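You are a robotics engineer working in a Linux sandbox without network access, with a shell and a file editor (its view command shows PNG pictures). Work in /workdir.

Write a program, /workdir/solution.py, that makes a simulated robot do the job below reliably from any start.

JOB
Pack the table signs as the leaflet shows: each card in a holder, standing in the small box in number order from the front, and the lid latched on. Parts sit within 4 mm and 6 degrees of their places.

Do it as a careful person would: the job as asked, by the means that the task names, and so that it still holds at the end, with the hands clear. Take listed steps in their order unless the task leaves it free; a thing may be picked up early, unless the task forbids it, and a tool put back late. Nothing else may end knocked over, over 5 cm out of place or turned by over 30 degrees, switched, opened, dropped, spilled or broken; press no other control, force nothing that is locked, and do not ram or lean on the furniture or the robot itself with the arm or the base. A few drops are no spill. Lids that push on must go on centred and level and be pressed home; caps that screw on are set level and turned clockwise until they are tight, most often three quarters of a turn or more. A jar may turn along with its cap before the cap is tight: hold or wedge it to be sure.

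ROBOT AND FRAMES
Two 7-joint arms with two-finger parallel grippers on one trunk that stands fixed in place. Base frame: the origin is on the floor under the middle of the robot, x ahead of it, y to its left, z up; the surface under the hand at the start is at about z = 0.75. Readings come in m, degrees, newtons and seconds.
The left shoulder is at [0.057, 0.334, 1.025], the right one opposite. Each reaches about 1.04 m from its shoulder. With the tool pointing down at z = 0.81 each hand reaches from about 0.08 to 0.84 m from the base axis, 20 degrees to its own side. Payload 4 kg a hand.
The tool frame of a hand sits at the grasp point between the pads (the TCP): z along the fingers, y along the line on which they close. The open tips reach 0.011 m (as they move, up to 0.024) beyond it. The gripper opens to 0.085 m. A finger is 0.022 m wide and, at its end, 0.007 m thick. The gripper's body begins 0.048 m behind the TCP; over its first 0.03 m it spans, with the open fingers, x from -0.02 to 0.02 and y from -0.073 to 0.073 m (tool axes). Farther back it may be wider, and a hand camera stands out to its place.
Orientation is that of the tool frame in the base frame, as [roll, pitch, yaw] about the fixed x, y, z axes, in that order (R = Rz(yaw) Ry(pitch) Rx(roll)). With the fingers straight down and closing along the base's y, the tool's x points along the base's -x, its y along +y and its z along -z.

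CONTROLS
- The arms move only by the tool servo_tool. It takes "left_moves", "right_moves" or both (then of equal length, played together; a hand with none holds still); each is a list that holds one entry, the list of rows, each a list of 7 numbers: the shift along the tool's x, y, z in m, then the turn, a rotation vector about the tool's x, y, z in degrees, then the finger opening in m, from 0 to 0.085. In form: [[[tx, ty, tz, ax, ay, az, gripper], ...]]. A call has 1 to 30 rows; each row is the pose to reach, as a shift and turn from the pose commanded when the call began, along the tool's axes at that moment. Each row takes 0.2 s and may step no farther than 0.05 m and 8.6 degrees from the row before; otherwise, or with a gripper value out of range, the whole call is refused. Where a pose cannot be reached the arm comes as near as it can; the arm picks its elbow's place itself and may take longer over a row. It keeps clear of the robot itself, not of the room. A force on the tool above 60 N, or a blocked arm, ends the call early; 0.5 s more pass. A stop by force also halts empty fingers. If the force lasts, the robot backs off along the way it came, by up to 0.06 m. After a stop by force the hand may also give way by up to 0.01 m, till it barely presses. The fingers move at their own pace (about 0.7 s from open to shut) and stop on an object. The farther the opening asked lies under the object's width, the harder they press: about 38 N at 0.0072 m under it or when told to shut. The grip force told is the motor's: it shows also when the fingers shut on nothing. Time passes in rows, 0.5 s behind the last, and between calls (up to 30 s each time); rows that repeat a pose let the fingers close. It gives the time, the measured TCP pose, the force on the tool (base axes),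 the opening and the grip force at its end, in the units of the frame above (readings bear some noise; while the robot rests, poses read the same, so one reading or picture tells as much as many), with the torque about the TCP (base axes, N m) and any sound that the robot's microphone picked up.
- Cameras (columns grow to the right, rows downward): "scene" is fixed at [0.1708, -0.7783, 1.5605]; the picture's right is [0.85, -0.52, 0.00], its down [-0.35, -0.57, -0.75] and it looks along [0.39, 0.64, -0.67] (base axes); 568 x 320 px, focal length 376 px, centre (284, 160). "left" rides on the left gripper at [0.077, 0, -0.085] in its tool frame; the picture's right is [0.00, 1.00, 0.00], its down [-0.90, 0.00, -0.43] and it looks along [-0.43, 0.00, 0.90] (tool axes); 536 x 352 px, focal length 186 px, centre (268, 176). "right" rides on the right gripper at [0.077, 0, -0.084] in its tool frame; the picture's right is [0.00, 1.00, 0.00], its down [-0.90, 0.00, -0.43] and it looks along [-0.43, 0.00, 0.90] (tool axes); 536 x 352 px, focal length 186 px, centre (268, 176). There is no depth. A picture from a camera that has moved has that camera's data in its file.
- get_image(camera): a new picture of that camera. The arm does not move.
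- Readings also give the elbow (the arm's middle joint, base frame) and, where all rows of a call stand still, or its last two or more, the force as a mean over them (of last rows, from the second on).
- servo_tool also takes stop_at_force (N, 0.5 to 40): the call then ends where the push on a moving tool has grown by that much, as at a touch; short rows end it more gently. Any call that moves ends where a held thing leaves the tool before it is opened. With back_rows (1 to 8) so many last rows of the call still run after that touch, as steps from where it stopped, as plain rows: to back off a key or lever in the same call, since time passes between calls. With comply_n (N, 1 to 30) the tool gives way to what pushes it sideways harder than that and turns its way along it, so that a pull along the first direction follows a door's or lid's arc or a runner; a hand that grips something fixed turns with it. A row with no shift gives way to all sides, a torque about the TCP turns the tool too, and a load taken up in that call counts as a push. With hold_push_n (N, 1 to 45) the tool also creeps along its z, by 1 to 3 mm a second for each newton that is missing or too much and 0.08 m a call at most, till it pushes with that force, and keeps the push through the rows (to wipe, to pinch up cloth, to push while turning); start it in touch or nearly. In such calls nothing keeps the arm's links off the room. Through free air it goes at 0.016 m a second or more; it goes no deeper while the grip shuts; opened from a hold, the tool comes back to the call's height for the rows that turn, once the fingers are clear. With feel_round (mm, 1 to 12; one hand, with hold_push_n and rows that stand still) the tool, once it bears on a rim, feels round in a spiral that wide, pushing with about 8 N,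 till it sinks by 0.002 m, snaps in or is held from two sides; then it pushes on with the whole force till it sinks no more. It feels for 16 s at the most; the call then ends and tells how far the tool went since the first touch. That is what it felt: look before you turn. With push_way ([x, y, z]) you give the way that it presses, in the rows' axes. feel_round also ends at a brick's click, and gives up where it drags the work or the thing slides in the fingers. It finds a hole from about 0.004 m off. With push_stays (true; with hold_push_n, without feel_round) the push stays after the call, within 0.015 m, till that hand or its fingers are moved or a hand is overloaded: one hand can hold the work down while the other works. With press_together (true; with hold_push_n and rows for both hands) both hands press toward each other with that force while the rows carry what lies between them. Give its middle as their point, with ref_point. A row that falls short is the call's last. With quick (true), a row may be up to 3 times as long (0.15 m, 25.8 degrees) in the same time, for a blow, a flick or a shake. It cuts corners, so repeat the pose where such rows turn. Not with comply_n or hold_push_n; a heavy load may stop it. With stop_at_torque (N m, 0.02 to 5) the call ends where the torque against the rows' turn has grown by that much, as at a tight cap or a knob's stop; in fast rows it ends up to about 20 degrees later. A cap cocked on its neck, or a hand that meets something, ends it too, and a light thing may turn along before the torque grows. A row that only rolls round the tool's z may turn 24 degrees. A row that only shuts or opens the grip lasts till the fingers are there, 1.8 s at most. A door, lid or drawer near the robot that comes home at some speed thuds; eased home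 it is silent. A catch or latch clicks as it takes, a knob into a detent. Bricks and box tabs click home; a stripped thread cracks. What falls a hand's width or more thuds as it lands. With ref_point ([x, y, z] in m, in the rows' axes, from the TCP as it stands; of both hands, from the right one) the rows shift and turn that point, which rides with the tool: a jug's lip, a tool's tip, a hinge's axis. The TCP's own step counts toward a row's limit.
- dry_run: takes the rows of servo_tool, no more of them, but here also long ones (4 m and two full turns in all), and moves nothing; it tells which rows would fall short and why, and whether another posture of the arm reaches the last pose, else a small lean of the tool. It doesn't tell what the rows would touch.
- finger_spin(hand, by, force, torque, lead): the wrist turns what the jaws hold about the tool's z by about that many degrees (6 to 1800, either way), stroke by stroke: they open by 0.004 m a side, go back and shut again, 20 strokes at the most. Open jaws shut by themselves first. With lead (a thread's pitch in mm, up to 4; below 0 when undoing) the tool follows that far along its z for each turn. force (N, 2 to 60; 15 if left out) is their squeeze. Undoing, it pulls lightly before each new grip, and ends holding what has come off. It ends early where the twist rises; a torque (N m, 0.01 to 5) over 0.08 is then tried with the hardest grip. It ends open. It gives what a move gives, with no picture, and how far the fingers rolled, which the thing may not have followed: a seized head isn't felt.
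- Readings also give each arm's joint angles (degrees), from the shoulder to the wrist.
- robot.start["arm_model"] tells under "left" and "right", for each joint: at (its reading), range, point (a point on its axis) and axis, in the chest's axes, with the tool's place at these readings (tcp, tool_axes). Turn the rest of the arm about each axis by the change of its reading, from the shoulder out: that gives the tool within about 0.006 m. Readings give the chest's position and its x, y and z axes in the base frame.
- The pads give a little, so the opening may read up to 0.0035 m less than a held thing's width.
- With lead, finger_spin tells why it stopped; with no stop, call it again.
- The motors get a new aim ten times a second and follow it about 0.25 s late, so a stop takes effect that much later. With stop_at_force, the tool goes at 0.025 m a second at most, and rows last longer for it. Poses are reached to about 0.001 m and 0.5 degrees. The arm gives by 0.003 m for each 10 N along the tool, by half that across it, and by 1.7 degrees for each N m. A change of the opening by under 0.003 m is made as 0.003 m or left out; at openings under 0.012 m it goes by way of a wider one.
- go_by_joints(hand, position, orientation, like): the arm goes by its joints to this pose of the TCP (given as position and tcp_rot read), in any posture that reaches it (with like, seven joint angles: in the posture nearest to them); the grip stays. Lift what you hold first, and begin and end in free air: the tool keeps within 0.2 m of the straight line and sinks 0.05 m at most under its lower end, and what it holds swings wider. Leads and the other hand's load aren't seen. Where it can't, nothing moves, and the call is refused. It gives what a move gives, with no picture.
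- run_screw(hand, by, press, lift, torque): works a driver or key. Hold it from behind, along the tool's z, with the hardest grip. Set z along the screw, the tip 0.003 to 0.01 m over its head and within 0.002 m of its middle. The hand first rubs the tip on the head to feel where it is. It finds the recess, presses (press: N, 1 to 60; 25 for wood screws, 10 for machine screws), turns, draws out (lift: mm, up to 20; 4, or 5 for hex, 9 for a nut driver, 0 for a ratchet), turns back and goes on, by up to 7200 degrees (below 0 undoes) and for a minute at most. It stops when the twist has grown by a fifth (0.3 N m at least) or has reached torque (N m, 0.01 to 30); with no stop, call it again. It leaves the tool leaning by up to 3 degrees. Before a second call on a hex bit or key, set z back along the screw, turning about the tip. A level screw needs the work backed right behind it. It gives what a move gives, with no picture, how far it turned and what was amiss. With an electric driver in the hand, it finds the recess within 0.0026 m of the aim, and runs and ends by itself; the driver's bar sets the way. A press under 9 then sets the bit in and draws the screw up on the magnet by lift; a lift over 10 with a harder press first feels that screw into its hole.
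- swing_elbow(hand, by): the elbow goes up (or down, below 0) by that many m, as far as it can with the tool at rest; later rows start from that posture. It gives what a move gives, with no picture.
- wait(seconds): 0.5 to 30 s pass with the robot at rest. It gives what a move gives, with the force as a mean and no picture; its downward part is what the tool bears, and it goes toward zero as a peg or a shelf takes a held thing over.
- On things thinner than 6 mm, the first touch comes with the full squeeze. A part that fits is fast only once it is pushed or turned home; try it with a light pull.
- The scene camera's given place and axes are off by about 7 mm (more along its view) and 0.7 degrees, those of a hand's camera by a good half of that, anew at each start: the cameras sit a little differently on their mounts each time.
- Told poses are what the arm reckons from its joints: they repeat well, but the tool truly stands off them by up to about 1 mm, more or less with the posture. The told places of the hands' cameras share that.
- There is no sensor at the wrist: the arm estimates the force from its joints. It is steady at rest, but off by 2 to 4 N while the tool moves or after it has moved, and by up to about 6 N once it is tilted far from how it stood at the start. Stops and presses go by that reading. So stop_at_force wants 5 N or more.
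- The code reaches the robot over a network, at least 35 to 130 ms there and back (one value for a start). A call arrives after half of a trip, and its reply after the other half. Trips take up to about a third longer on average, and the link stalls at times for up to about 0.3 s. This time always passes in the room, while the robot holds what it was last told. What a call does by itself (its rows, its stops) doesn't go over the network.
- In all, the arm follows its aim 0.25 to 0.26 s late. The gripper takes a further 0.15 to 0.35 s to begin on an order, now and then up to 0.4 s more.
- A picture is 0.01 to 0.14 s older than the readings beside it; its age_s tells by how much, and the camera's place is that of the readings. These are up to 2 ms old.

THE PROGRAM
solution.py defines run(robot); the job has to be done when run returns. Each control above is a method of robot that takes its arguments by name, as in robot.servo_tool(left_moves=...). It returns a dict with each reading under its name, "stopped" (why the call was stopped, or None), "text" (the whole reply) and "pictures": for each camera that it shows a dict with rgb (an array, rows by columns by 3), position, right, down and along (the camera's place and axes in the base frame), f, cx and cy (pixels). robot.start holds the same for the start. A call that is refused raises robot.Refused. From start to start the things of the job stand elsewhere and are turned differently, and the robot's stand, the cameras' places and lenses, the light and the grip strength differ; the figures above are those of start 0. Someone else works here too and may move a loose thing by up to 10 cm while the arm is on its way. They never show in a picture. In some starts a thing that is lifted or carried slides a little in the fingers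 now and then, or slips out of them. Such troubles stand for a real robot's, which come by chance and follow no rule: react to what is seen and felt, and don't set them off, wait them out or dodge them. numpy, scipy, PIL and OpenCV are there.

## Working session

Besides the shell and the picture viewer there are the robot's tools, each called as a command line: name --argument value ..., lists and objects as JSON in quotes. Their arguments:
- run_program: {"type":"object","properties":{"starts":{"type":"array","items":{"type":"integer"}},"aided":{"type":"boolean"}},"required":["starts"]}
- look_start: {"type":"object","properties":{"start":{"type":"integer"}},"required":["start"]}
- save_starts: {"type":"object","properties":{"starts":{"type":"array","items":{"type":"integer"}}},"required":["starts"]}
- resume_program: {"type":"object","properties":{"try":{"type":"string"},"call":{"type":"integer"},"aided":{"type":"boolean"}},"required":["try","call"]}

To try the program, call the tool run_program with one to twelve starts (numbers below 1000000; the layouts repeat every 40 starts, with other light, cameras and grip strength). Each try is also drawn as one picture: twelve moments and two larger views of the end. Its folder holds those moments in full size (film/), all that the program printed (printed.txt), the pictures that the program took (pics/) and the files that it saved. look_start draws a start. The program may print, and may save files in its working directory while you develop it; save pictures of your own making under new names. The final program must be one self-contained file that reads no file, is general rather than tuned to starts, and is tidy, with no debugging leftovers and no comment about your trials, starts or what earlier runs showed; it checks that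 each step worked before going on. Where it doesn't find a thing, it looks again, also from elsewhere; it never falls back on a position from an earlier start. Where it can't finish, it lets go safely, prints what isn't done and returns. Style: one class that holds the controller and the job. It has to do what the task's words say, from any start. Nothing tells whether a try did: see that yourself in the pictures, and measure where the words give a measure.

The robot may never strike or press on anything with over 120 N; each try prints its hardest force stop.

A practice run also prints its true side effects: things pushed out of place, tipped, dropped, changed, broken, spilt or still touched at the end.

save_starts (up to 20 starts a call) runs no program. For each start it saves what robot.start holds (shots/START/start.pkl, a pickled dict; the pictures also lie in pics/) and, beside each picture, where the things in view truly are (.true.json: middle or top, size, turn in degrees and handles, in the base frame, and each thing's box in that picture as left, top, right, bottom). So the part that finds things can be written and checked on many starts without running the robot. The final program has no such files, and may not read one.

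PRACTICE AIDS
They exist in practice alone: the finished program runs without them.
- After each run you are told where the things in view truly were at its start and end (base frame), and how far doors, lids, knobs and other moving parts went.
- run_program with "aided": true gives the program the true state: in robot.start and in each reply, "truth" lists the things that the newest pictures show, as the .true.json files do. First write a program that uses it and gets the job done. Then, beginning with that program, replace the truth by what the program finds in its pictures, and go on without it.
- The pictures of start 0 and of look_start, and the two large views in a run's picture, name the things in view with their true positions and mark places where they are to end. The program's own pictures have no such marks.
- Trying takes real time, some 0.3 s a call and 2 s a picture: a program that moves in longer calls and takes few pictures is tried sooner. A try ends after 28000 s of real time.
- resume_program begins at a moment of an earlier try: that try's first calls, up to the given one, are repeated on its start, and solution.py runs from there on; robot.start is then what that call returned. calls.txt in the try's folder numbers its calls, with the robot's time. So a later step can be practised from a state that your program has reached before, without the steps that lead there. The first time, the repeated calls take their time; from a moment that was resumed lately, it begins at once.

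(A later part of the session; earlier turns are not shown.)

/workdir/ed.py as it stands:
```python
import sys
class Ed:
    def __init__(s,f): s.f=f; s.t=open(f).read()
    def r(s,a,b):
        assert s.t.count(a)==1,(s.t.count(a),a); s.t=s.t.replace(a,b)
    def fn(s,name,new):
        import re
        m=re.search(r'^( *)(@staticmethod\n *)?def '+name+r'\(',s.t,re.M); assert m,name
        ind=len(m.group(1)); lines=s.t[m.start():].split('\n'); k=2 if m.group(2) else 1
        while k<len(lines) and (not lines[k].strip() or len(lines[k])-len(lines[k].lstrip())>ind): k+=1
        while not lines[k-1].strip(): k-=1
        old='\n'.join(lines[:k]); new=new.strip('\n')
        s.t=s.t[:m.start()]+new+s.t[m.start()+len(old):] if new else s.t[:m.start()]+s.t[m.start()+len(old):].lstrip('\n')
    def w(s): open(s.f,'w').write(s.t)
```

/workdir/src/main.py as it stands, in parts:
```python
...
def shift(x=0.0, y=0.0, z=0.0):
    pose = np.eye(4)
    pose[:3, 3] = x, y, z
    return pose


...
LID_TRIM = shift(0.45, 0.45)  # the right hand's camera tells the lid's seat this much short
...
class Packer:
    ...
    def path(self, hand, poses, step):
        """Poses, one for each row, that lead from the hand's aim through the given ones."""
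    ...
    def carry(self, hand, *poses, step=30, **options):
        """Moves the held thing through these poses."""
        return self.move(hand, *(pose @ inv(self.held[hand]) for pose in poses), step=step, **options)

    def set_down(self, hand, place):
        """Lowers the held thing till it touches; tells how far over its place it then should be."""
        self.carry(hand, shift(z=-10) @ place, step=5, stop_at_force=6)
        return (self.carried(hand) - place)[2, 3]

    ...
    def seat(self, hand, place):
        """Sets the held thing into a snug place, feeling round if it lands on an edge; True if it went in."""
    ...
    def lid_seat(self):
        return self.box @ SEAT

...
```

```bash
cd /workdir; wc -l src/main.py; sed -n 1120,1400p src/main.py
```

```text
1367 src/main.py
        self.park(OTHER[hand])
        over = partial(self.mouth, hand, colour, inv(self.held[hand]))
        self.carry(hand, shift(*self.box[:2, 1] * 180) @ over(50), over(50))
        self.find_box([self.look(hand)])
        self.carry(hand, over(44), over(14), step=15)
        self.find_box([self.look(hand)])
        self.carry(hand, over(10), over(-36), step=4, stop_at_force=6)
        if offset(self.carried(hand), over(0))[2] < -25:
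            self.release(hand, 14, 50)
        else:
            print(f"The {colour} card met the edge of its holder.")
            self.carry(hand, over(50), step=15)

    def card_seated(self, colour):
        views = self.inspect(min(SIDE, key=lambda hand: apart(self.aim[hand], self.box)))
        self.find_box(views)
        seat = self.box @ self.slots[colour] @ shift(z=4)
        card, quality = refine(views, CARD_TOP, seat, (6, 4, 20, 0, 8, 2), colour)
        return quality > 0.35 and offset(card, seat)[2] < 6

    # Lid and latches

    def beside(self, hand, y, z, lean=50):
        """The shut fingers on their side of the box, pointing in and down, with their tips' upper edge at y and z."""
        return self.box @ shift(0, y * SIDE[hand], z) @ tool(-90 * SIDE[hand], lean) @ shift(-11, 0, -TIP)

    @staticmethod
    def under_latch(angle, radius):
        """Where fingertips (y, z) carry a latch that stands open by angle."""
        angle = np.radians(angle + 8.3)
        return 102.1 + radius * np.sin(angle), 69.5 + radius * np.cos(angle)

    def see_latch(self, hand):
        self.travel(hand, self.beside(hand, 185, 115), opening=0)
        view = self.look(hand)
        box = locate([view], SHUT_BOX if self.covered else BOX, self.box, 0.3, "box", fine=(3, 3, 0, 0, 0, 1.5))
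        require(apart(box, self.box) < 10, "the box has been moved")
        self.latches[hand] = latch_angle(view, self.box, hand)
        return self.latches[hand]

    def latch_raised(self, hand):
        self.find_box(self.inspect(hand))
        return 36 < self.see_latch(hand) < 100

    def set_latch(self, hand):
        """Brings a latch to where it is clear of the lid and can be pushed shut."""
        return self.raise_latch(hand) if self.latches[hand] >= 100 else self.open_latch(hand)

    def open_latch(self, hand):
        """Pulls a latch of the open box out by its hook, while the other hand braces the far wall from within."""
        for each, y, z in ((OTHER[hand], 59, 97), (hand, 65, 109)):
            self.travel(each, self.beside(each, y - 4, 135, 30), opening=0)
            self.approach(each, self.beside(each, y - 4, z + 4, 30), self.beside(each, y, z, 30), step=5)
        self.move(hand, self.beside(hand, 104, 109, 30), step=2, pressing=True)
        self.play({each: [shift(z=z) @ self.aim[each] for z in range(5, 61, 5)] for each in SIDE}, pressing=True)

    def raise_latch(self, hand):
        """Swings a hanging latch up on the fingertips."""
        start = self.beside(hand, *self.under_latch(158, 28))
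        self.move(hand, shift(z=-12) @ start @ shift(z=-45), shift(z=-12) @ start, step=12, stop_at_force=12)
        require(apart(self.aim[hand], start) < 22, f"something is in the way of the {hand} hand")
        arc = [self.beside(hand, *self.under_latch(angle, np.interp(angle, (110, 145), (29.5, 28))))
               for angle in range(158, 70, -4)]
        free = shift(z=-4) @ arc[-1] @ shift(z=-12)
        self.play({hand: [shift(z=-8) @ start, shift(z=-4) @ start, *arc, free]}, pressing=True)
        self.move(hand, self.beside(hand, 185, 115), step=12)

    def lid_seat(self):
        return self.box @ SEAT

    def find_lid(self):
        """The lid, flat on the table or else askew on or against the box."""
        fits = search(self.overview, LID, shift(600, -380, TABLE), (250, 300), 90)
        places = [((0, 0, 70), (110, 120, 30), (25, 25, 90))]
        places += [((x, y), (90, 90, 3), (45, 45, 90)) for x, y in ((0, -170), (170, 0), (0, 170))]
        for middle, span, turns in takewhile(lambda _: best(fits)[1] < 0.6, places):
            fits += search_askew(self.overview + self.inspect("right"), LID, self.box @ shift(*middle), span, turns)
        lid, quality = best(fits)
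        require(quality > 0.4, "the lid is not to be seen")
        return lid

    def take_lid(self):
        guess = facing(self.find_lid(), 30)
        over = shift(z=45) @ self.lid_seat()
        lean = next((lean for lean in (0, 8, 16) if reaches("right", over @ pinch(11, lean))), 24)
        grip = pinch(11 + lean / 6, lean)
        self.travel("right", guess @ shift(z=110) @ grip)
        lid = locate([self.look("right")], LID, guess, 0.5, "lid")
        require(apart(lid, guess) < 15, "the lid has been moved")
        self.fingers("right", 40)
        self.approach("right", lid @ shift(z=45) @ grip, lid @ grip, step=15)
        self.grasp("right", lid, 15.6)
        self.origin["right"] = self.lid = lid if self.lid is None else self.lid
        aside = lid if self.covered else shift(-30, -25) @ lid
        self.covered = False
        self.carry("right", shift(z=12) @ lid, shift(z=25) @ aside, shift(z=135) @ aside, step=20)
        self.carry("right", shift(*aside[:2, 3], TABLE + 135) @ turn("z", yaw_of(self.lid_seat())))

    def put_lid_on(self):
        views = [] if self.held else self.inspect("right")
        self.park("left")
        if not self.held:
            self.take_lid()
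        self.carry("right", shift(z=45) @ self.lid_seat())
        view, guess, box = self.look("right"), self.carried("right"), self.box
        self.find_box([view])
        if apart(box, self.box) < 3:
            self.find_box(views + [view])
        lid, quality = refine([view], LID, guess, (12, 2, 12, 0, 8, 1), samples=4000)
        require(quality > 0.45, "the lid is not to be seen in the hand")
        slid = offset(lid, guess) * (1, 0, 1, 0, 1, 0)
        self.held["right"] = self.held["right"] @ nudges([slid * (np.abs(slid) > (5, 0, 2, 0, 2, 0))])[0]
        self.carry("right", shift(z=35) @ self.lid_seat())
        self.seat("right", LID_TRIM @ self.lid_seat())
        self.release("right", 40, 45)

    def lid_seated(self):
        """A lid that lies level at the height of its seat is in it, and so shows where the box stands."""
        views = self.inspect("right")
        rough, _ = refine(views, LID, level(self.lid_seat(), TABLE + 83), (25, 25, 0, 0, 0, 8), samples=4000)
        lid, quality = refine(views, LID, rough, (6, 6, 16, 6, 6, 2), samples=5000)
        self.covered = (min(quality, match(views, HANDLE, lid)) > 0.44
                        and abs(lid[2, 3] - TABLE - 82) < 5 and lid[2, 2] > np.cos(np.radians(3)))
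        if self.covered:
            self.box = level(lid @ inv(SEAT), TABLE)
            self.find_leaning(views)
        return self.covered

    def find_leaning(self, views):
        """A jolt can tip a sign onto a rib; the cards' headers show that even through the lid."""
        self.leaning = []
        for colour in BAYS:
            seat = self.bay(colour) @ shift(z=4)
            card, quality = refine(views, CARD_TOP, seat, (3, 22, 3, 0, 0, 2), colour)
            if quality > 0.06 and abs(offset(card, seat)[1]) > 9:
                self.leaning.append((colour, offset(card, seat)[1]))

    def box_open(self):
        return self.lid is None or self.find_lid()[2, 3] < TABLE + 4

    def take_lid_off(self):
        if not self.held:
            self.take_lid()
        self.put_back("right")

    def signs_upright(self):
        if self.lid is not None:
            self.find_box(self.inspect("right"))
            self.find_leaning(self.inspect("right"))
        return not self.leaning

    def right_sign(self):
        """Draws a leaning sign upright by the top of its card."""
        colour, off = self.leaning[self.attempt % len(self.leaning)]
        top = self.bay(colour) @ shift(z=63)
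        leaning = top @ shift(y=off) @ inv(self.bay(colour)) @ self.bay_entry(colour) @ pinch(0, 0)
        self.travel("right", shift(z=45) @ leaning, opening=16)
        self.approach("right", leaning, top @ shift(y=0.1 * off) @ pinch(0, 0), step=4)
        self.fingers("right", 0)
        self.fingers("right", 16)

    def latches_shut(self):
        require(self.lid_seated(), "the lid does not sit on the box")
        return max(self.see_latch(hand) for hand in ("right", "left")) < (26 if self.clicks >= 2 else 10)

    def shut_latches(self):
        """Swings both latches over the lid in one stroke and presses them home; the hands balance each other."""
        def both(points):
            return self.play({hand: [self.beside(hand, *point) for point in points] for hand in SIDE}, pressing=True)

        for hand in SIDE:
            if self.latches[hand] >= 100:
                self.raise_latch(hand)
        rest = {hand: self.force(hand) for hand in SIDE}
        self.clicks = 0
        under = [(170, 90), (155, 72), (140, 60), (130, 54), (130, 54)]
        swing = [self.under_latch(angle, 29.5) for angle in range(105, 40, -10)] + [(121, 89), (116, 92.5)]
        strokes = [under + swing + [(y, 94) for y in range(113, 102, -2)]]
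        strokes += [[(y + 2, 94), (y, 94)] for y in range(99, 74, -4)]
        for stroke in strokes:
            if not both(stroke) or self.clicks >= 2 or max(norm(self.force(hand) - rest[hand]) for hand in SIDE) > 46:
                break
        self.play({hand: [shift(*self.box[:2, 1] * SIDE[hand] * back) @ self.aim[hand] for back in range(4, 49, 4)]
                   for hand in SIDE}, pressing=True)

    # The job

    def persist(self, done, act, *what):
        """Acts until the check passes; a new attempt begins with a new look over the table."""
        lost = not self.overview
        for self.attempt in range(ATTEMPTS):
            try:
                if lost:
                    self.survey()
                if self.held or not done(*what):
                    act(*what)
                    lost = not self.held
                    if self.held or not done(*what):
                        continue
                self.headroom = 0
                return True
            except (RuntimeError, self.robot.Refused) as trouble:
                print(f"Trouble: {trouble}.")
                lost = True
        return False

    def undone(self, steps):
        """Takes the steps in their order, up to the first that fails, and tells what is missing then."""
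        return next((missing for missing, *step in steps if not self.persist(*step)), None)

    def filling(self):
        for colour in ("blue", "red", "yellow", "green"):
            yield f"the holder for the {colour} card is not in its bay", self.bay_filled, self.fill_bay, colour
        for colour in BAYS:
            yield f"the {colour} card is not in its holder", self.card_seated, self.insert_card, colour

    def closing(self):
        yield "the lid lies askew", self.box_open, self.take_lid_off
        yield "a sign leans in its bay", self.signs_upright, self.right_sign
        for hand in SIDE:
            yield f"the {hand} latch is not raised", self.latch_raised, self.set_latch, hand
        yield "the lid is not on", self.lid_seated, self.put_lid_on
        if not self.leaning:
            yield "the lid is not latched", self.latches_shut, self.shut_latches

    def close(self):
        """Shuts the box, afresh if the lid is jolted off or a sign tips before latching; tells what is missing."""
        for _ in range(3):
            missing = self.undone(self.closing())
            if self.covered and (not self.leaning or min(self.latches.values()) < 36):
                break
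            self.overview = []
        return "a sign leans in its bay" if self.leaning else missing

    def run(self):
        for hand in SIDE:
            self.home(hand)
        missing = self.undone(self.filling()) or self.close()
        print(f"Not done: {missing}, nor what comes after that." if missing else "The signs are packed and latched in.")
        for finish, hand in [(self.put_back, hand) for hand in self.held] + [(self.park, hand) for hand in SIDE]:
            try:
                finish(hand)
            except (RuntimeError, self.robot.Refused) as trouble:
                print(f"Trouble: {trouble}.")


def run(robot):
    Packer(robot).run()
```

```bash
cd /workdir; cat src/x26.py; cat src/x23.py; cat mk.sh; ls
```

```text
class X(Dev):
    def tell(self):
        if not self.fresh: self.look("right")
        T = self.state["truth"]
        now = {t["name"][:9]: np.r_[np.multiply(t["centre"], 1000), t.get("yaw") or 0] for t in T if "lid w" in t["name"] or "table card" in t["name"] or "small clear" in t["name"]}
        old, self.was = getattr(self, "was", now), now
        box = now["small cle"] - old["small cle"]
        rel = max([np.abs(now[k] - old[k] - box)[:3].max() for k in now if k in old and k[:3] != "lid"])
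        self.true = facing(shift(*now["small cle"][:2], TABLE) @ turn("z", now["small cle"][3] + 90), 0)
        self.truelid = now.get("lid with ")
        self.off = (inv(self.true) @ np.r_[now["lid with "][:3], 1])[:3] - (0, 0, 100) if "lid with " in now else np.full(3, 99)
        return norm(box[:2]), rel
    fresh = False
    def missed(self, *a): pass
    def set_down(self, hand, place): return Packer.set_down(self, hand, place)
    def run(self):
        self.covered = True; self.lid = LIDPLACE
        self.park("left"); self.lid_seated()
        self.travel("right", self.lid_seat() @ shift(z=45) @ pinch(11, 0), opening=40)
        self.tell(); out = {c: [] for c in CONDITIONS}
        for rep in range(REPS):
            name = list(CONDITIONS)[rep % len(CONDITIONS)]; d, method = CONDITIONS[name]
            try:
                lid = facing(shift(*self.truelid[:2], TABLE + 81) @ turn("z", self.truelid[3]), 90)
                self.move("right", lid @ pinch(11, 0), step=15)
                self.grasp("right", lid, 15.6)
                self.held["right"] = inv(pinch(11, 0)) @ shift(offset(lid @ pinch(11, 0), self.pose("right"))[0])
                self.move("right", shift(z=45) @ self.aim["right"], step=15)
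                self.box = self.true
                self.find_box([self.look("right")]); self.fresh = True; a = self.tell(); self.fresh = False
                if max(a) > 2.5: print("lift", rep, a)
                self.carry("right", shift(z=35) @ self.lid_seat())
                sign = random.choice((-1, 1), 3)
                place = shift(0.45, 0.95) @ self.lid_seat() @ shift(*(sign * d)[:2]) @ turn("z", sign[2] * d[2])
                method(self, place)
                jump = norm(offset(self.carried("right"), place)[:2])
                self.release("right", 40, 45)
            except RuntimeError as e:
                print("err", rep, e); self.held.clear(); jump = 0
            b, r = self.tell(); thrown = bool(np.abs(self.off).max() > 5)
            kick = b > 2.5 or r > 2.5 or thrown or jump > 3
            out[name].append((kick, f"[{b:.0f},{r:.0f},j{jump:.0f}" + "T" * thrown + f" @{self.off[0]:.0f},{self.off[1]:.0f}]", self.off[:2]))
            if thrown:
                self.overview = []; self.covered = False
                if not self.persist(self.lid_seated, self.put_lid_on): break
                self.travel("right", self.lid_seat() @ shift(z=45) @ pinch(11, 0), opening=40); self.tell()
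        for c, v in out.items():
            print(c, sum(k for k, *_ in v), "of", len(v), *[s for k, s, _ in v if k], "rms", np.sqrt(np.mean([o ** 2 for *_, o in v if abs(o).max() < 5], 0)))
def press(s, place): s.carry("right", shift(z=20) @ place, step=10); s.seat("right", place)
def drop(s, place): s.carry("right", shift(z=20) @ place, step=10); s.carry("right", shift(z=3) @ place, step=5, stop_at_force=6)
CONDITIONS = {"c-press": ((0, 0, 0), press), "c-drop": ((0, 0, 0), drop), "d-press": ((1.6, 1.6, 0), press), "d-drop": ((1.6, 1.6, 0), drop), "y-press": ((0, 0, 1), press), "y-drop": ((0, 0, 1), drop)}
REPS = 120
LIDPLACE = shift(510, -432, TABLE) @ turn('z', 2)
cd /workdir; cat src/main.py src/dev.py $@ > solution.py; (cd /tmp; python -c "import sys; sys.path.insert(0,'/workdir'); import solution") && echo built; date
dev
ed.py
lay.py
lay2.py
mk.sh
mont.py
p
pics
rot.py
rs.py
runs
shots
sn.py
solution.py
src
start0
up.py
v
```

```bash
cd /workdir; sed -n 1,140p src/main.py
```

```text
"""Packs the four table signs into the small box in number order and latches the lid on.

Lengths are in millimetres, angles in degrees, and poses are 4 x 4 matrices in the base frame. A thing's frame lies
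in the middle of its foot, z up. Things are found by fitting models of their edges to the hand cameras' pictures.
"""
from contextlib import suppress
from functools import partial
from itertools import cycle, product, takewhile
from types import SimpleNamespace

import cv2
import numpy as np
from numpy.linalg import inv, norm
from scipy.spatial import ConvexHull
from scipy.spatial.transform import Rotation

SIDE = {"left": 1, "right": -1}
OTHER = {"left": "right", "right": "left"}
TABLE = 750.0
CLEAR = 925.0  # a hand travels with its TCP at least this high
OPEN = 85.0
TIP = 24.0  # how far the shut fingers reach beyond the TCP
REACH = (303.0, 722.0)  # from the shoulder to the wrist
POSTURE = (0, 8, 0, 92, 0, 55, 0)  # the joint angles from which an arm works
FOCAL, CENTRE = 186.2, (267.5, 175.5)
ATTEMPTS = 10

BAYS = {"red": -61.5, "yellow": -20.5, "green": 20.5, "blue": 61.5}  # cards 1 to 4, from the front of the box
CARD_GRIPS = (  # for a fallen card: cost, then height, lean and place along it of the fingertips
    (0, 48, 25, -45), (8, 48, 0, -55), (10, 56, 20, -50), (15, 56, 0, -55), (25, 63, 0, -55), (20, 30, 40, -60),
    (20, 18, 50, -60), (20, 18, 65, -58), (20, 54, 45, -54), (30, 52, 70, -54), (30, 50, 90, -54), (30, 35, 90, -54))
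VIEWPOINTS = (  # place, heading and lean of the left hand; the right one mirrors them
    ((505, 350, 1060, 0, 22), (505, 130, 1060, 0, 35)), ((570, 330, 1050, -20, 30), (540, 130, 1020, -15, 25)),
    ((500, 400, 1045, -60, 35), (520, 170, 1020, -40, 35)))


# Geometry


def shift(x=0.0, y=0.0, z=0.0):
    pose = np.eye(4)
    pose[:3, 3] = x, y, z
    return pose


def turn(axes, degrees):
    pose = np.eye(4)
    pose[:3, :3] = Rotation.from_euler(axes, degrees, degrees=True).as_matrix()
    return pose


def nudges(steps):
    """Poses for rows of a shift and a rotation vector."""
    steps = np.array(steps, float)
    poses = np.tile(np.eye(4), (len(steps), 1, 1))
    poses[:, :3, 3] = steps[:, :3]
    poses[:, :3, :3] = Rotation.from_rotvec(steps[:, 3:], degrees=True).as_matrix()
    return poses


def offset(pose, reference):
    """The shift and rotation vector that lead from reference to pose."""
    step = inv(reference) @ pose
    return np.r_[step[:3, 3], Rotation.from_matrix(step[:3, :3]).as_rotvec(degrees=True)]


def apart(pose, other):
    return norm((pose - other)[:3, 3])


def yaw_of(pose):
    return np.degrees(np.arctan2(pose[1, 0], pose[0, 0]))


def level(pose, z):
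    return shift(*pose[:2, 3], z) @ turn("z", yaw_of(pose))


def facing(pose, heading):
    """Of the two frames that fit a thing with two like ends, the one whose x is nearer to heading."""
    return pose if np.cos(np.radians(yaw_of(pose) - heading)) >= 0 else pose @ turn("z", 180)


def tool(heading=0.0, lean=0.0):
    """The tool pointing down with its camera toward heading, the fingers leaning that way."""
    return turn("ZY", (heading, -lean)) @ turn("x", 180)


def pinch(height, lean, along=0.0):
    """The tool, in a thing's frame, with the shut fingertips at this height on the thing's xz plane."""
    return shift(along, 0, height) @ tool(0, lean) @ shift(z=-TIP)


def attitude(pose):
    """A tool pose as place, tilt and heading: blending these never winds the wrist the wrong way round."""
    rotation = Rotation.from_matrix(pose[:3, :3] * (1, -1, -1))
    heading = 2 * np.degrees(np.arctan2(*rotation.as_quat(canonical=True)[2:]))
    tilt = (Rotation.from_euler("z", -heading, degrees=True) * rotation).as_rotvec(degrees=True)
    return np.r_[pose[:3, 3], tilt[:2], heading]


def from_attitude(values):
    return shift(*values[:3]) @ turn("z", values[5]) @ nudges([(0, 0, 0, *values[3:5], 0)])[0] @ tool()


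def reckon(arm, joints):
    """Where the tool stands at these joint angles."""
    pose = shift(z=1025)
    for at, point, axis, angle in zip(arm["at"], np.multiply(arm["point"], 1000), arm["axis"], joints):
        pose = pose @ shift(*point) @ nudges([(0, 0, 0, *np.multiply(axis, angle - at))])[0] @ shift(*-point)
    end = shift(*np.multiply(arm["tcp"], 1000))
    end[:3, :3] = np.transpose(arm["tool_axes"])
    return pose @ end


def stretch(hand, pose):
    """The way from the shoulder to the wrist."""
    return (pose @ (0, 0, -309.5, 1))[:3] - (60, 330 * SIDE[hand], 1025)


def reaches(hand, *poses):
    return all(REACH[0] <= norm(stretch(hand, pose)) <= REACH[1] for pose in poses)


def strain(hand, pose):
    """How awkward a pose of the tool is for the arm."""
    *_, sideways, forward, heading = attitude(pose)
    x, y, _ = stretch(hand, pose)
    across = np.degrees(np.arctan2(-SIDE[hand] * y, x))
    outward = 110 if np.hypot(sideways, forward) < 45 else 20
    if not (reaches(hand, pose) and across < 69 and -150 < SIDE[hand] * heading < outward
            and pose[0, 2] > -0.6 and pose[2, 2] < -0.3):
        return np.inf
    return 0.5 * np.hypot(sideways, forward + 10) + 0.1 * abs(heading + 45 * SIDE[hand]) + max(0, across - 55)


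def within_reach(hand, pose):
    """The nearest pose at the same height that the hand reaches."""
    x, y, z = stretch(hand, pose)
    scale = np.sqrt(np.clip(x * x + y * y + z * z, REACH[0] ** 2, REACH[1] ** 2) - z * z) / np.hypot(x, y) - 1
```

```bash
cd /workdir; grep -n "    def \|^def \|^class " src/main.py | awk -F: '{printf "%s:%s; ", $1, $2}' | sed 's/    def //g; s/def //g; s/([^;]*;/;/g'; echo; sed -n '/    def seat(/,/^    def [a-z_]*(/p' src/main.py
```

```text
40:shift; 46:turn; 52:nudges; 61:offset; 67:apart; 71:yaw_of; 75:level; 79:facing; 84:tool; 89:pinch; 94:attitude; 102:from_attitude; 106:reckon; 116:stretch; 121:reaches; 125:strain; 137:within_reach; 144:gripper_balls; 154:clearance; 168:edges; 183:placed; 232:outline; 239:finger_mask; 251:view_of; 255:shade; 269:without; 280:slopes; 289:responses; 302:score; 308:match; 314:first; 318:best; 322:refine; 336:sift; 350:search; 358:search_askew; 374:locate; 382:calibrate; 391:latch_angle; 397:darkness; 403:require; 408:class Packer; 411:__init__; 438:note; 443:pose; 446:gap; 449:force; 452:look; 462:path; 475:play; 497:settle; 509:move; 512:fingers; 516:rise; 520:travel; 531:home; 543:park; 548:grasp; 559:carried; 562:release; 567:approach; 574:carry; 578:set_down; 583:put_back; 591:seat; 604:survey; 628:missing; 632:unexplained; 637:add_holders; 639:    has_room; 651:find_holders; 664:fallen_holders; 673:leans; 677:find_box; 680:inspect; 693:seated; 696:obstacles; 705:lane; 710:free_spot; 725:plan_rescue; 738:rescue; 752:bay; 755:bay_entry; 760:reaches_bay; 765:holder_way; 771:plan_holder; 788:take_holder; 806:holder_grips; 815:lift_holder; 831:glide; 836:    free; 843:put_aside; 853:enter_bay; 868:fill_bay; 880:check_bays; 889:bay_filled; 895:mouth; 901:reaches_mouth; 905:showing; 910:see_flat; 918:rub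; 932:plan_stroke; 943:drag_card; 948:rake; 962:turn_card; 972:edge_grip; 976:plan_edge; 989:take_flat_card; 1018:find_card; 1027:lay_down; 1037:take_askew_card; 1052:take_card; 1082:measure_card; 1094:hand_over; 1107:insert_card; 1133:card_seated; 1142:beside; 1147:under_latch; 1152:see_latch; 1160:latch_raised; 1164:set_latch; 1168:open_latch; 1176:raise_latch; 1187:lid_seat; 1190:find_lid; 1201:take_lid; 1218:put_lid_on; 1236:lid_seated; 1248:find_leaning; 1257:box_open; 1260:take_lid_off; 1265:signs_upright; 1271:right_sign; 1281:latches_shut; 1285:shut_latches; 1287:    both; 1307:persist; 1326:undone; 1330:filling; 1336:closing; 1345:close; 1354:run; 1366:run; 
    def seat(self, hand, place):
        """Sets the held thing into a snug place, feeling round if it lands on an edge; True if it went in."""
        height = self.set_down(hand, place)
        if not 7 < height < 19:
            return height <= 7
        self.move(hand, shift(z=4) @ self.aim[hand])
        self.play({hand: [self.aim[hand]] * 3}, pressing=True, hold_push_n=8, feel_round=6,
                  push_way=(-self.aim[hand][2, :3]).tolist())
        self.aim[hand] = self.pose(hand)
        return (self.carried(hand) - place)[2, 3] < height - 6

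    # Looking

    def survey(self):
```

```bash
cd /workdir; sed -n 408,700p src/main.py
```

```text
class Packer:
    """The controller and the job. A step that goes wrong raises RuntimeError and is tried again after a new look."""

    def __init__(self, robot):
        self.robot = robot
        self.state = dict(robot.start)
        self.mount = {hand: calibrate(robot.start["pictures"][hand]["rgb"]) for hand in SIDE}
        self.aim = {hand: self.pose(hand) for hand in SIDE}
        self.opening = dict.fromkeys(SIDE, OPEN)
        self.held = {}  # for a hand that holds something, that thing's pose in the tool frame
        self.origin = {}  # and where that thing was taken
        self.cramped = set()  # the hands whose arm fell short in its present posture
        self.clicks = 0
        self.attempt = 0  # at the present step
        self.headroom = 0  # extra height while something that has fallen may stick up
        self.viewpoints = cycle(VIEWPOINTS)
        self.overview = []
        self.inspection = {}  # views into the box since the hands last moved
        self.box = None
        self.covered = False  # whether the lid is known to sit on the box
        self.edge = None  # the table's front edge, x pointing onto the table
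        self.holders = []
        self.cards = {}  # the cards that stand in the rack
        self.slots = {}  # the holders that stand in their bays, in the box's frame
        self.leaning = []  # signs that have tipped in their bays: colour, and how far the top is off
        self.latches = {}  # how far the latch on each hand's side stands open
        self.lid = None  # where the lid lay on the table

    # Readings and motion

    def note(self, reply):
        self.state.update(reply)
        self.clicks += reply["text"].count("click")
        return reply

    def pose(self, hand):
        return shift(*np.multiply(self.state[hand + "_position"], 1000)) @ turn("xyz", self.state[hand + "_tcp_rot"])

    def gap(self, hand):
        return self.state[hand + "_finger_gap"] * 1000

    def force(self, hand):
        return np.array(self.state[hand + "_force"])

    def look(self, hand):
        """A picture taken with the hand at rest."""
        for _ in range(3):
            before = self.pose(hand)
            rgb = self.note(self.robot.get_image(camera=hand))["pictures"][hand]["rgb"]
            if norm(offset(self.pose(hand), before) * (1, 1, 1, 3, 3, 3)) < 0.8:
                break
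        clear = finger_mask(self.mount[hand], self.gap(hand), rgb.shape[:2])
        return view_of(rgb, self.pose(hand) @ self.mount[hand], clear)

    def path(self, hand, poses, step):
        """Poses, one for each row, that lead from the hand's aim through the given ones."""
        rows = [self.aim[hand]]
        for pose in poses:
            start, end = attitude(rows[-1]), attitude(pose)
            count = int(max(norm((end - start)[:3]) / step, norm((end - start)[3:]) / 6)) + 1
            for count in range(count, 4 * count + 4):
                leg = [within_reach(hand, from_attitude(values)) for values in np.linspace(start, end, count + 1)[1:]]
                if max(map(apart, rows[-1:] + leg, leg)) < 48:
                    break
            rows += leg
        return rows[1:]

    def play(self, paths, pressing=False, **options):
        """Runs hands through paths of equal length; False if a touch that was to be expected ended them."""
        for row in range(0, max(map(len, paths.values())), 30):
            moves = {}
            for hand, poses in paths.items():
                steps = np.array([offset(pose, self.aim[hand]) for pose in poses[row:row + 30]])
                rows = np.c_[steps[:, :3] / 1000, steps[:, 3:], np.full(len(steps), self.opening[hand] / 1000)]
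                moves[hand + "_moves"] = [rows.tolist()]
            self.inspection = {}
            stopped = self.note(self.robot.servo_tool(**moves, **options))["stopped"]
            for hand, poses in paths.items():
                self.settle(hand, poses[row:row + 30][-1], stopped, pressing)
            for hand in list(self.held):
                if self.gap(hand) < 0.6:
                    del self.held[hand]
                    self.opening[hand], self.headroom = 14, 45
                    raise RuntimeError(f"the {hand} hand lost what it held")
            if stopped:
                require(pressing or "stop_at_force" in options, stopped)
                return False
        return True

    def settle(self, hand, goal, stopped, pressing):
        """Keeps track of the pose commanded, from which the next call's rows count."""
        if not (stopped or pressing) and apart(self.pose(hand), goal) > 3:
            self.note(self.robot.wait(seconds=0.5))
        miss = offset(self.pose(hand), goal)
        pressing = pressing or norm(self.force(hand)) > 10
        share = 1.0 if stopped else 0.0 if pressing else 1.0 if norm(miss[:3]) > 3 else 0.3
        self.aim[hand] = goal @ nudges([miss * share])[0]
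        if not (stopped or pressing) and norm(miss[:3]) > 20:
            self.cramped.add(hand)
            raise RuntimeError(f"the {hand} arm fell short")

    def move(self, hand, *poses, step=40, **options):
        return self.play({hand: self.path(hand, poses, step)}, **options)

    def fingers(self, hand, opening):
        self.opening[hand] = opening
        self.play({hand: [self.aim[hand]]}, pressing=True)

    def rise(self, hand, height, **options):
        if self.aim[hand][2, 3] < height - 10:
            self.move(hand, shift(z=height - self.aim[hand][2, 3]) @ self.aim[hand], step=30, **options)

    def travel(self, hand, pose, opening=OPEN):
        """Goes up, across and down to pose, or as near to it as the hand reaches."""
        height = CLEAR + self.headroom + 20 * (hand in self.held)
        self.rise(hand, height - 15, pressing=hand in self.cramped)
        swing, lift, *_, wrist, _ = self.state[hand + "_joint angles"]
        if hand in self.cramped or abs(swing) > 110 or lift < -3 or wrist < -45:
            self.home(hand)
        if hand not in self.held:
            self.opening[hand] = opening
        self.move(hand, *(shift(z=max(0, height - end[2, 3])) @ end for end in (self.aim[hand], pose)), pose)

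    def home(self, hand):
        """Brings the arm into its working posture, in short hops of the joints."""
        self.rise(hand, 1040, pressing=True)
        for joints in np.linspace(self.state[hand + "_joint angles"], POSTURE, 5)[1:]:
            pose = reckon(self.robot.start["arm_model"][hand], joints)
            angles = Rotation.from_matrix(pose[:3, :3]).as_euler("xyz", degrees=True)
            with suppress(self.robot.Refused):
                self.note(self.robot.go_by_joints(hand=hand, position=(pose[:3, 3] / 1000).tolist(),
                                                  orientation=angles.tolist(), like=joints.tolist()))
        self.aim[hand] = self.pose(hand)
        self.cramped.discard(hand)

    def park(self, hand):
        pose = shift(440, 490 * SIDE[hand], 1010) @ tool(-30 * SIDE[hand], 10)
        if apart(self.aim[hand], pose) > 5:
            self.travel(hand, pose)

    def grasp(self, hand, thing, width, slack=0):
        """Shuts the fingers on a thing of this width that stands at this pose; one that is cocked reads wider."""
        self.fingers(hand, 0)
        if not 0.9 * width - 0.6 < self.gap(hand) < 1.1 * width + 0.6 + slack:
            self.fingers(hand, width + 12)
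            self.move(hand, self.aim[hand] @ shift(z=-40), step=15)
            raise RuntimeError(f"the {hand} hand did not get a proper grip")
        self.origin[hand] = thing
        self.held[hand] = inv(self.pose(hand)) @ thing
        self.held[hand][1, 3] *= abs(self.held[hand][1, 1]) < 0.5  # the fingers centre what they hold upright

    def carried(self, hand):
        return self.pose(hand) @ self.held[hand]

    def release(self, hand, opening, back):
        del self.held[hand]
        self.fingers(hand, opening)
        self.move(hand, self.aim[hand] @ shift(z=-back), step=15)

    def approach(self, hand, *poses, step=12):
        """Goes on gently; on a touch it backs off and the step has failed."""
        start = self.aim[hand]
        if not self.move(hand, *poses, step=step, stop_at_force=10):
            self.move(hand, start, step=15)
            raise RuntimeError(f"something is in the way of the {hand} hand")

    def carry(self, hand, *poses, step=30, **options):
        """Moves the held thing through these poses."""
        return self.move(hand, *(pose @ inv(self.held[hand]) for pose in poses), step=step, **options)

    def set_down(self, hand, place):
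        """Lowers the held thing till it touches; tells how far over its place it then should be."""
        self.carry(hand, shift(z=-10) @ place, step=5, stop_at_force=6)
        return (self.carried(hand) - place)[2, 3]

    def put_back(self, hand):
        """Lowers the held thing where it was taken, till it touches, and leaves it there."""
        place = self.origin[hand]
        self.park(OTHER[hand])
        self.travel(hand, shift(z=40) @ place @ inv(self.held[hand]))
        self.set_down(hand, shift(z=TABLE - place[2, 3]) @ place)
        self.release(hand, self.gap(hand) + 12, 40)

    def seat(self, hand, place):
        """Sets the held thing into a snug place, feeling round if it lands on an edge; True if it went in."""
        height = self.set_down(hand, place)
        if not 7 < height < 19:
            return height <= 7
        self.move(hand, shift(z=4) @ self.aim[hand])
        self.play({hand: [self.aim[hand]] * 3}, pressing=True, hold_push_n=8, feel_round=6,
                  push_way=(-self.aim[hand][2, :3]).tolist())
        self.aim[hand] = self.pose(hand)
        return (self.carried(hand) - place)[2, 3] < height - 6

    # Looking

    def survey(self):
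        """Looks over the whole table with both hands, from other places each time, and finds the things."""
        hands = sorted(SIDE, key=lambda hand: SIDE[hand] * self.aim[hand][1, 3])
        views = []
        for (x, y, z, heading, lean), hand in product(next(self.viewpoints), hands):
            self.travel(hand, shift(x, y * SIDE[hand], z) @ tool(heading * SIDE[hand], lean))
            views.append(self.look(hand))
        box, quality = best(search(views, BOX, shift(620, -150, TABLE), (250, 280), 45))
        if quality < 0.35:
            box, quality = best(search(views, SHUT_BOX, shift(620, -150, TABLE), (250, 280), 45) + [(box, quality)])
        if quality > 0.3:
            self.box = box
        require(self.box is not None, "the box is not to be seen")
        self.edge, quality = refine(views, EDGE, shift(450, 0, TABLE), (170, 0, 0, 0, 0, 3), "bright", samples=4000)
        require(quality > 0.4, "the table's edge is not to be seen")
        for colour in BAYS:
            card, quality = best(search(views, CARD_TOP, shift(620, 260, TABLE + 6), (270, 220), 50, colour))
            if quality > 0.27:
                self.cards[colour] = card
        self.overview = views
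        self.holders = []
        if self.missing():
            self.find_holders()

    def missing(self):
        """How many holders are not accounted for."""
        return max(0, len(BAYS) - len(self.slots) - len(self.held) - len(self.holders))

    def unexplained(self, views):
        """The views without the edges of the box and of the holders that are known."""
        views = [without(view, np.r_[BOX, RIBS], [self.box]) for view in views]
        return [without(view, np.r_[HOLDER, HOLDER_SIDE], self.holders + self.seated()) for view in views]

    def add_holders(self, views, candidates):
        """Takes note of the best candidates (model, pose, least quality), one after the other."""
        def has_room(holder):
            gaps = [inv(other) @ holder @ (0, 0, 31, 1) for other in self.holders + self.seated()]
            return all(abs(x) > 130 or np.hypot(y, z - 31) > 22 for x, y, z, _ in gaps)

        while self.missing():
            rest = self.unexplained(views)
            margins = [(match(rest, model, pose) - least, pose) for model, pose, least in candidates if has_room(pose)]
            margin, holder = max(margins, key=first, default=(0, None))
            if margin <= 0:
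                break
            self.holders.append(holder)

    def find_holders(self):
        """Finds the holders that stand on the table, then those in the bays, and last any that have fallen."""
        fits = search(self.overview, HOLDER_OUTLINE, shift(700, 50, TABLE), (350, 400), 90, count=24)
        standing = [pose for pose, _ in fits if apart(pose, self.box) > 115]
        self.add_holders(self.overview, [(HOLDER_OUTLINE, pose, 0.42) for pose in standing])
        self.headroom = 45 * bool(self.missing())
        if self.missing() and not self.held:
            self.check_bays()
        if self.missing() and not self.held:
            views = self.overview + self.inspect("right")
            self.add_holders(views, [(HOLDER_OUTLINE, pose, 0.32) for pose in standing] + self.fallen_holders(views))
        self.headroom = 45 * bool(self.missing() or any(map(self.leans, self.holders)))

    def fallen_holders(self, views):
        views, side = self.unexplained(views), placed(HOLDER_SIDE, TOPPLED)
        leaning, lying = [], search(views, side, self.lane(), (250, 250), 180)
        for middle, span in ((self.box @ shift(z=14), (80, 60, 11)), (self.lane() @ shift(z=5), (130, 130, 6))):
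            leaning += search_askew(views, HOLDER_OUTLINE, middle, span, (55, 70, 35), 90)
            lying += search_askew(views, side, middle, span, (45, 75, 180))
        return ([(HOLDER_OUTLINE, pose, 0.36) for pose, _ in leaning]
                + [(HOLDER_SIDE, pose @ TOPPLED, 0.46) for pose, _ in lying])

    def leans(self, holder):
        """Whether a holder rests on something other than the table."""
        return (holder @ (0, 0, 31, 1))[2] > TABLE + 35 or apart(holder, self.box) < 115

    def find_box(self, views):
        self.box = locate(views, BOX, level(self.box, TABLE), 0.42, "box")

    def inspect(self, hand):
        """Two views into the box from above."""
        if (hand, self.headroom) not in self.inspection:
            self.park(OTHER[hand])
            rear, front = (self.box @ shift(x, y * SIDE[hand], 155 + self.headroom) @ tool(-90 * SIDE[hand], 22)
                           for x, y in ((35, 15), (-35, 35)))
            self.travel(hand, rear)
            views = [self.look(hand)]
            self.move(hand, front)
            views.append(self.look(hand))
            self.inspection[hand, self.headroom] = views
        return self.inspection[hand, self.headroom]

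    def seated(self):
        return [self.box @ slot for slot in self.slots.values()]

    def obstacles(self):
        blocks = list(product(self.cards.values(), ((71, 3, 70), (72, 18, 16))))
        for side in (self.box, self.box @ turn("z", 180)):
            blocks += [(side @ shift(97, 0), (7, 98, 95)), (side @ shift(0, 91), (104, 7, 95)),
                       (side @ shift(0, 115), (45, 17, 80))]
```

```bash
cd /workdir; cp src/main.py src/main_v3f.py; cat > /tmp/e1.py <<'EOF'
import sys; sys.path.insert(0,'/workdir')
from ed import Ed
e=Ed('/workdir/src/main.py')
e.r('''    def set_down(self, hand, place):
        """Lowers the held thing till it touches; tells how far over its place it then should be."""
        self.carry(hand, shift(z=-10) @ place, step=5, stop_at_force=6)
''','''    def set_down(self, hand, place, lowest=-10):
        """Lowers the held thing till it touches; tells how far over its place it then should be."""
        self.carry(hand, shift(z=lowest) @ place, step=5, stop_at_force=6)
''')
e.r('''    def seat(self, hand, place):
        """Sets the held thing into a snug place, feeling round if it lands on an edge; True if it went in."""
        height = self.set_down(hand, place)
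''','''    def seat(self, hand, place, lowest=-10):
        """Sets the held thing into a snug place, feeling round if it lands on an edge; True if it went in."""
        height = self.set_down(hand, place, lowest)
''')
e.r('''        self.carry("right", shift(z=35) @ self.lid_seat())
        self.seat("right", LID_TRIM @ self.lid_seat())
''','''        place = LID_TRIM @ self.lid_seat()
        self.carry("right", shift(z=35) @ place)
        self.carry("right", shift(z=20) @ place, step=10)
        self.seat("right", place, lowest=3)  # it slips home by itself; pressing it would jolt the light box
''')
e.w()
EOF
python /tmp/e1.py; sh mk.sh
```

```text
built
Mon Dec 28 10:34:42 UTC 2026
```

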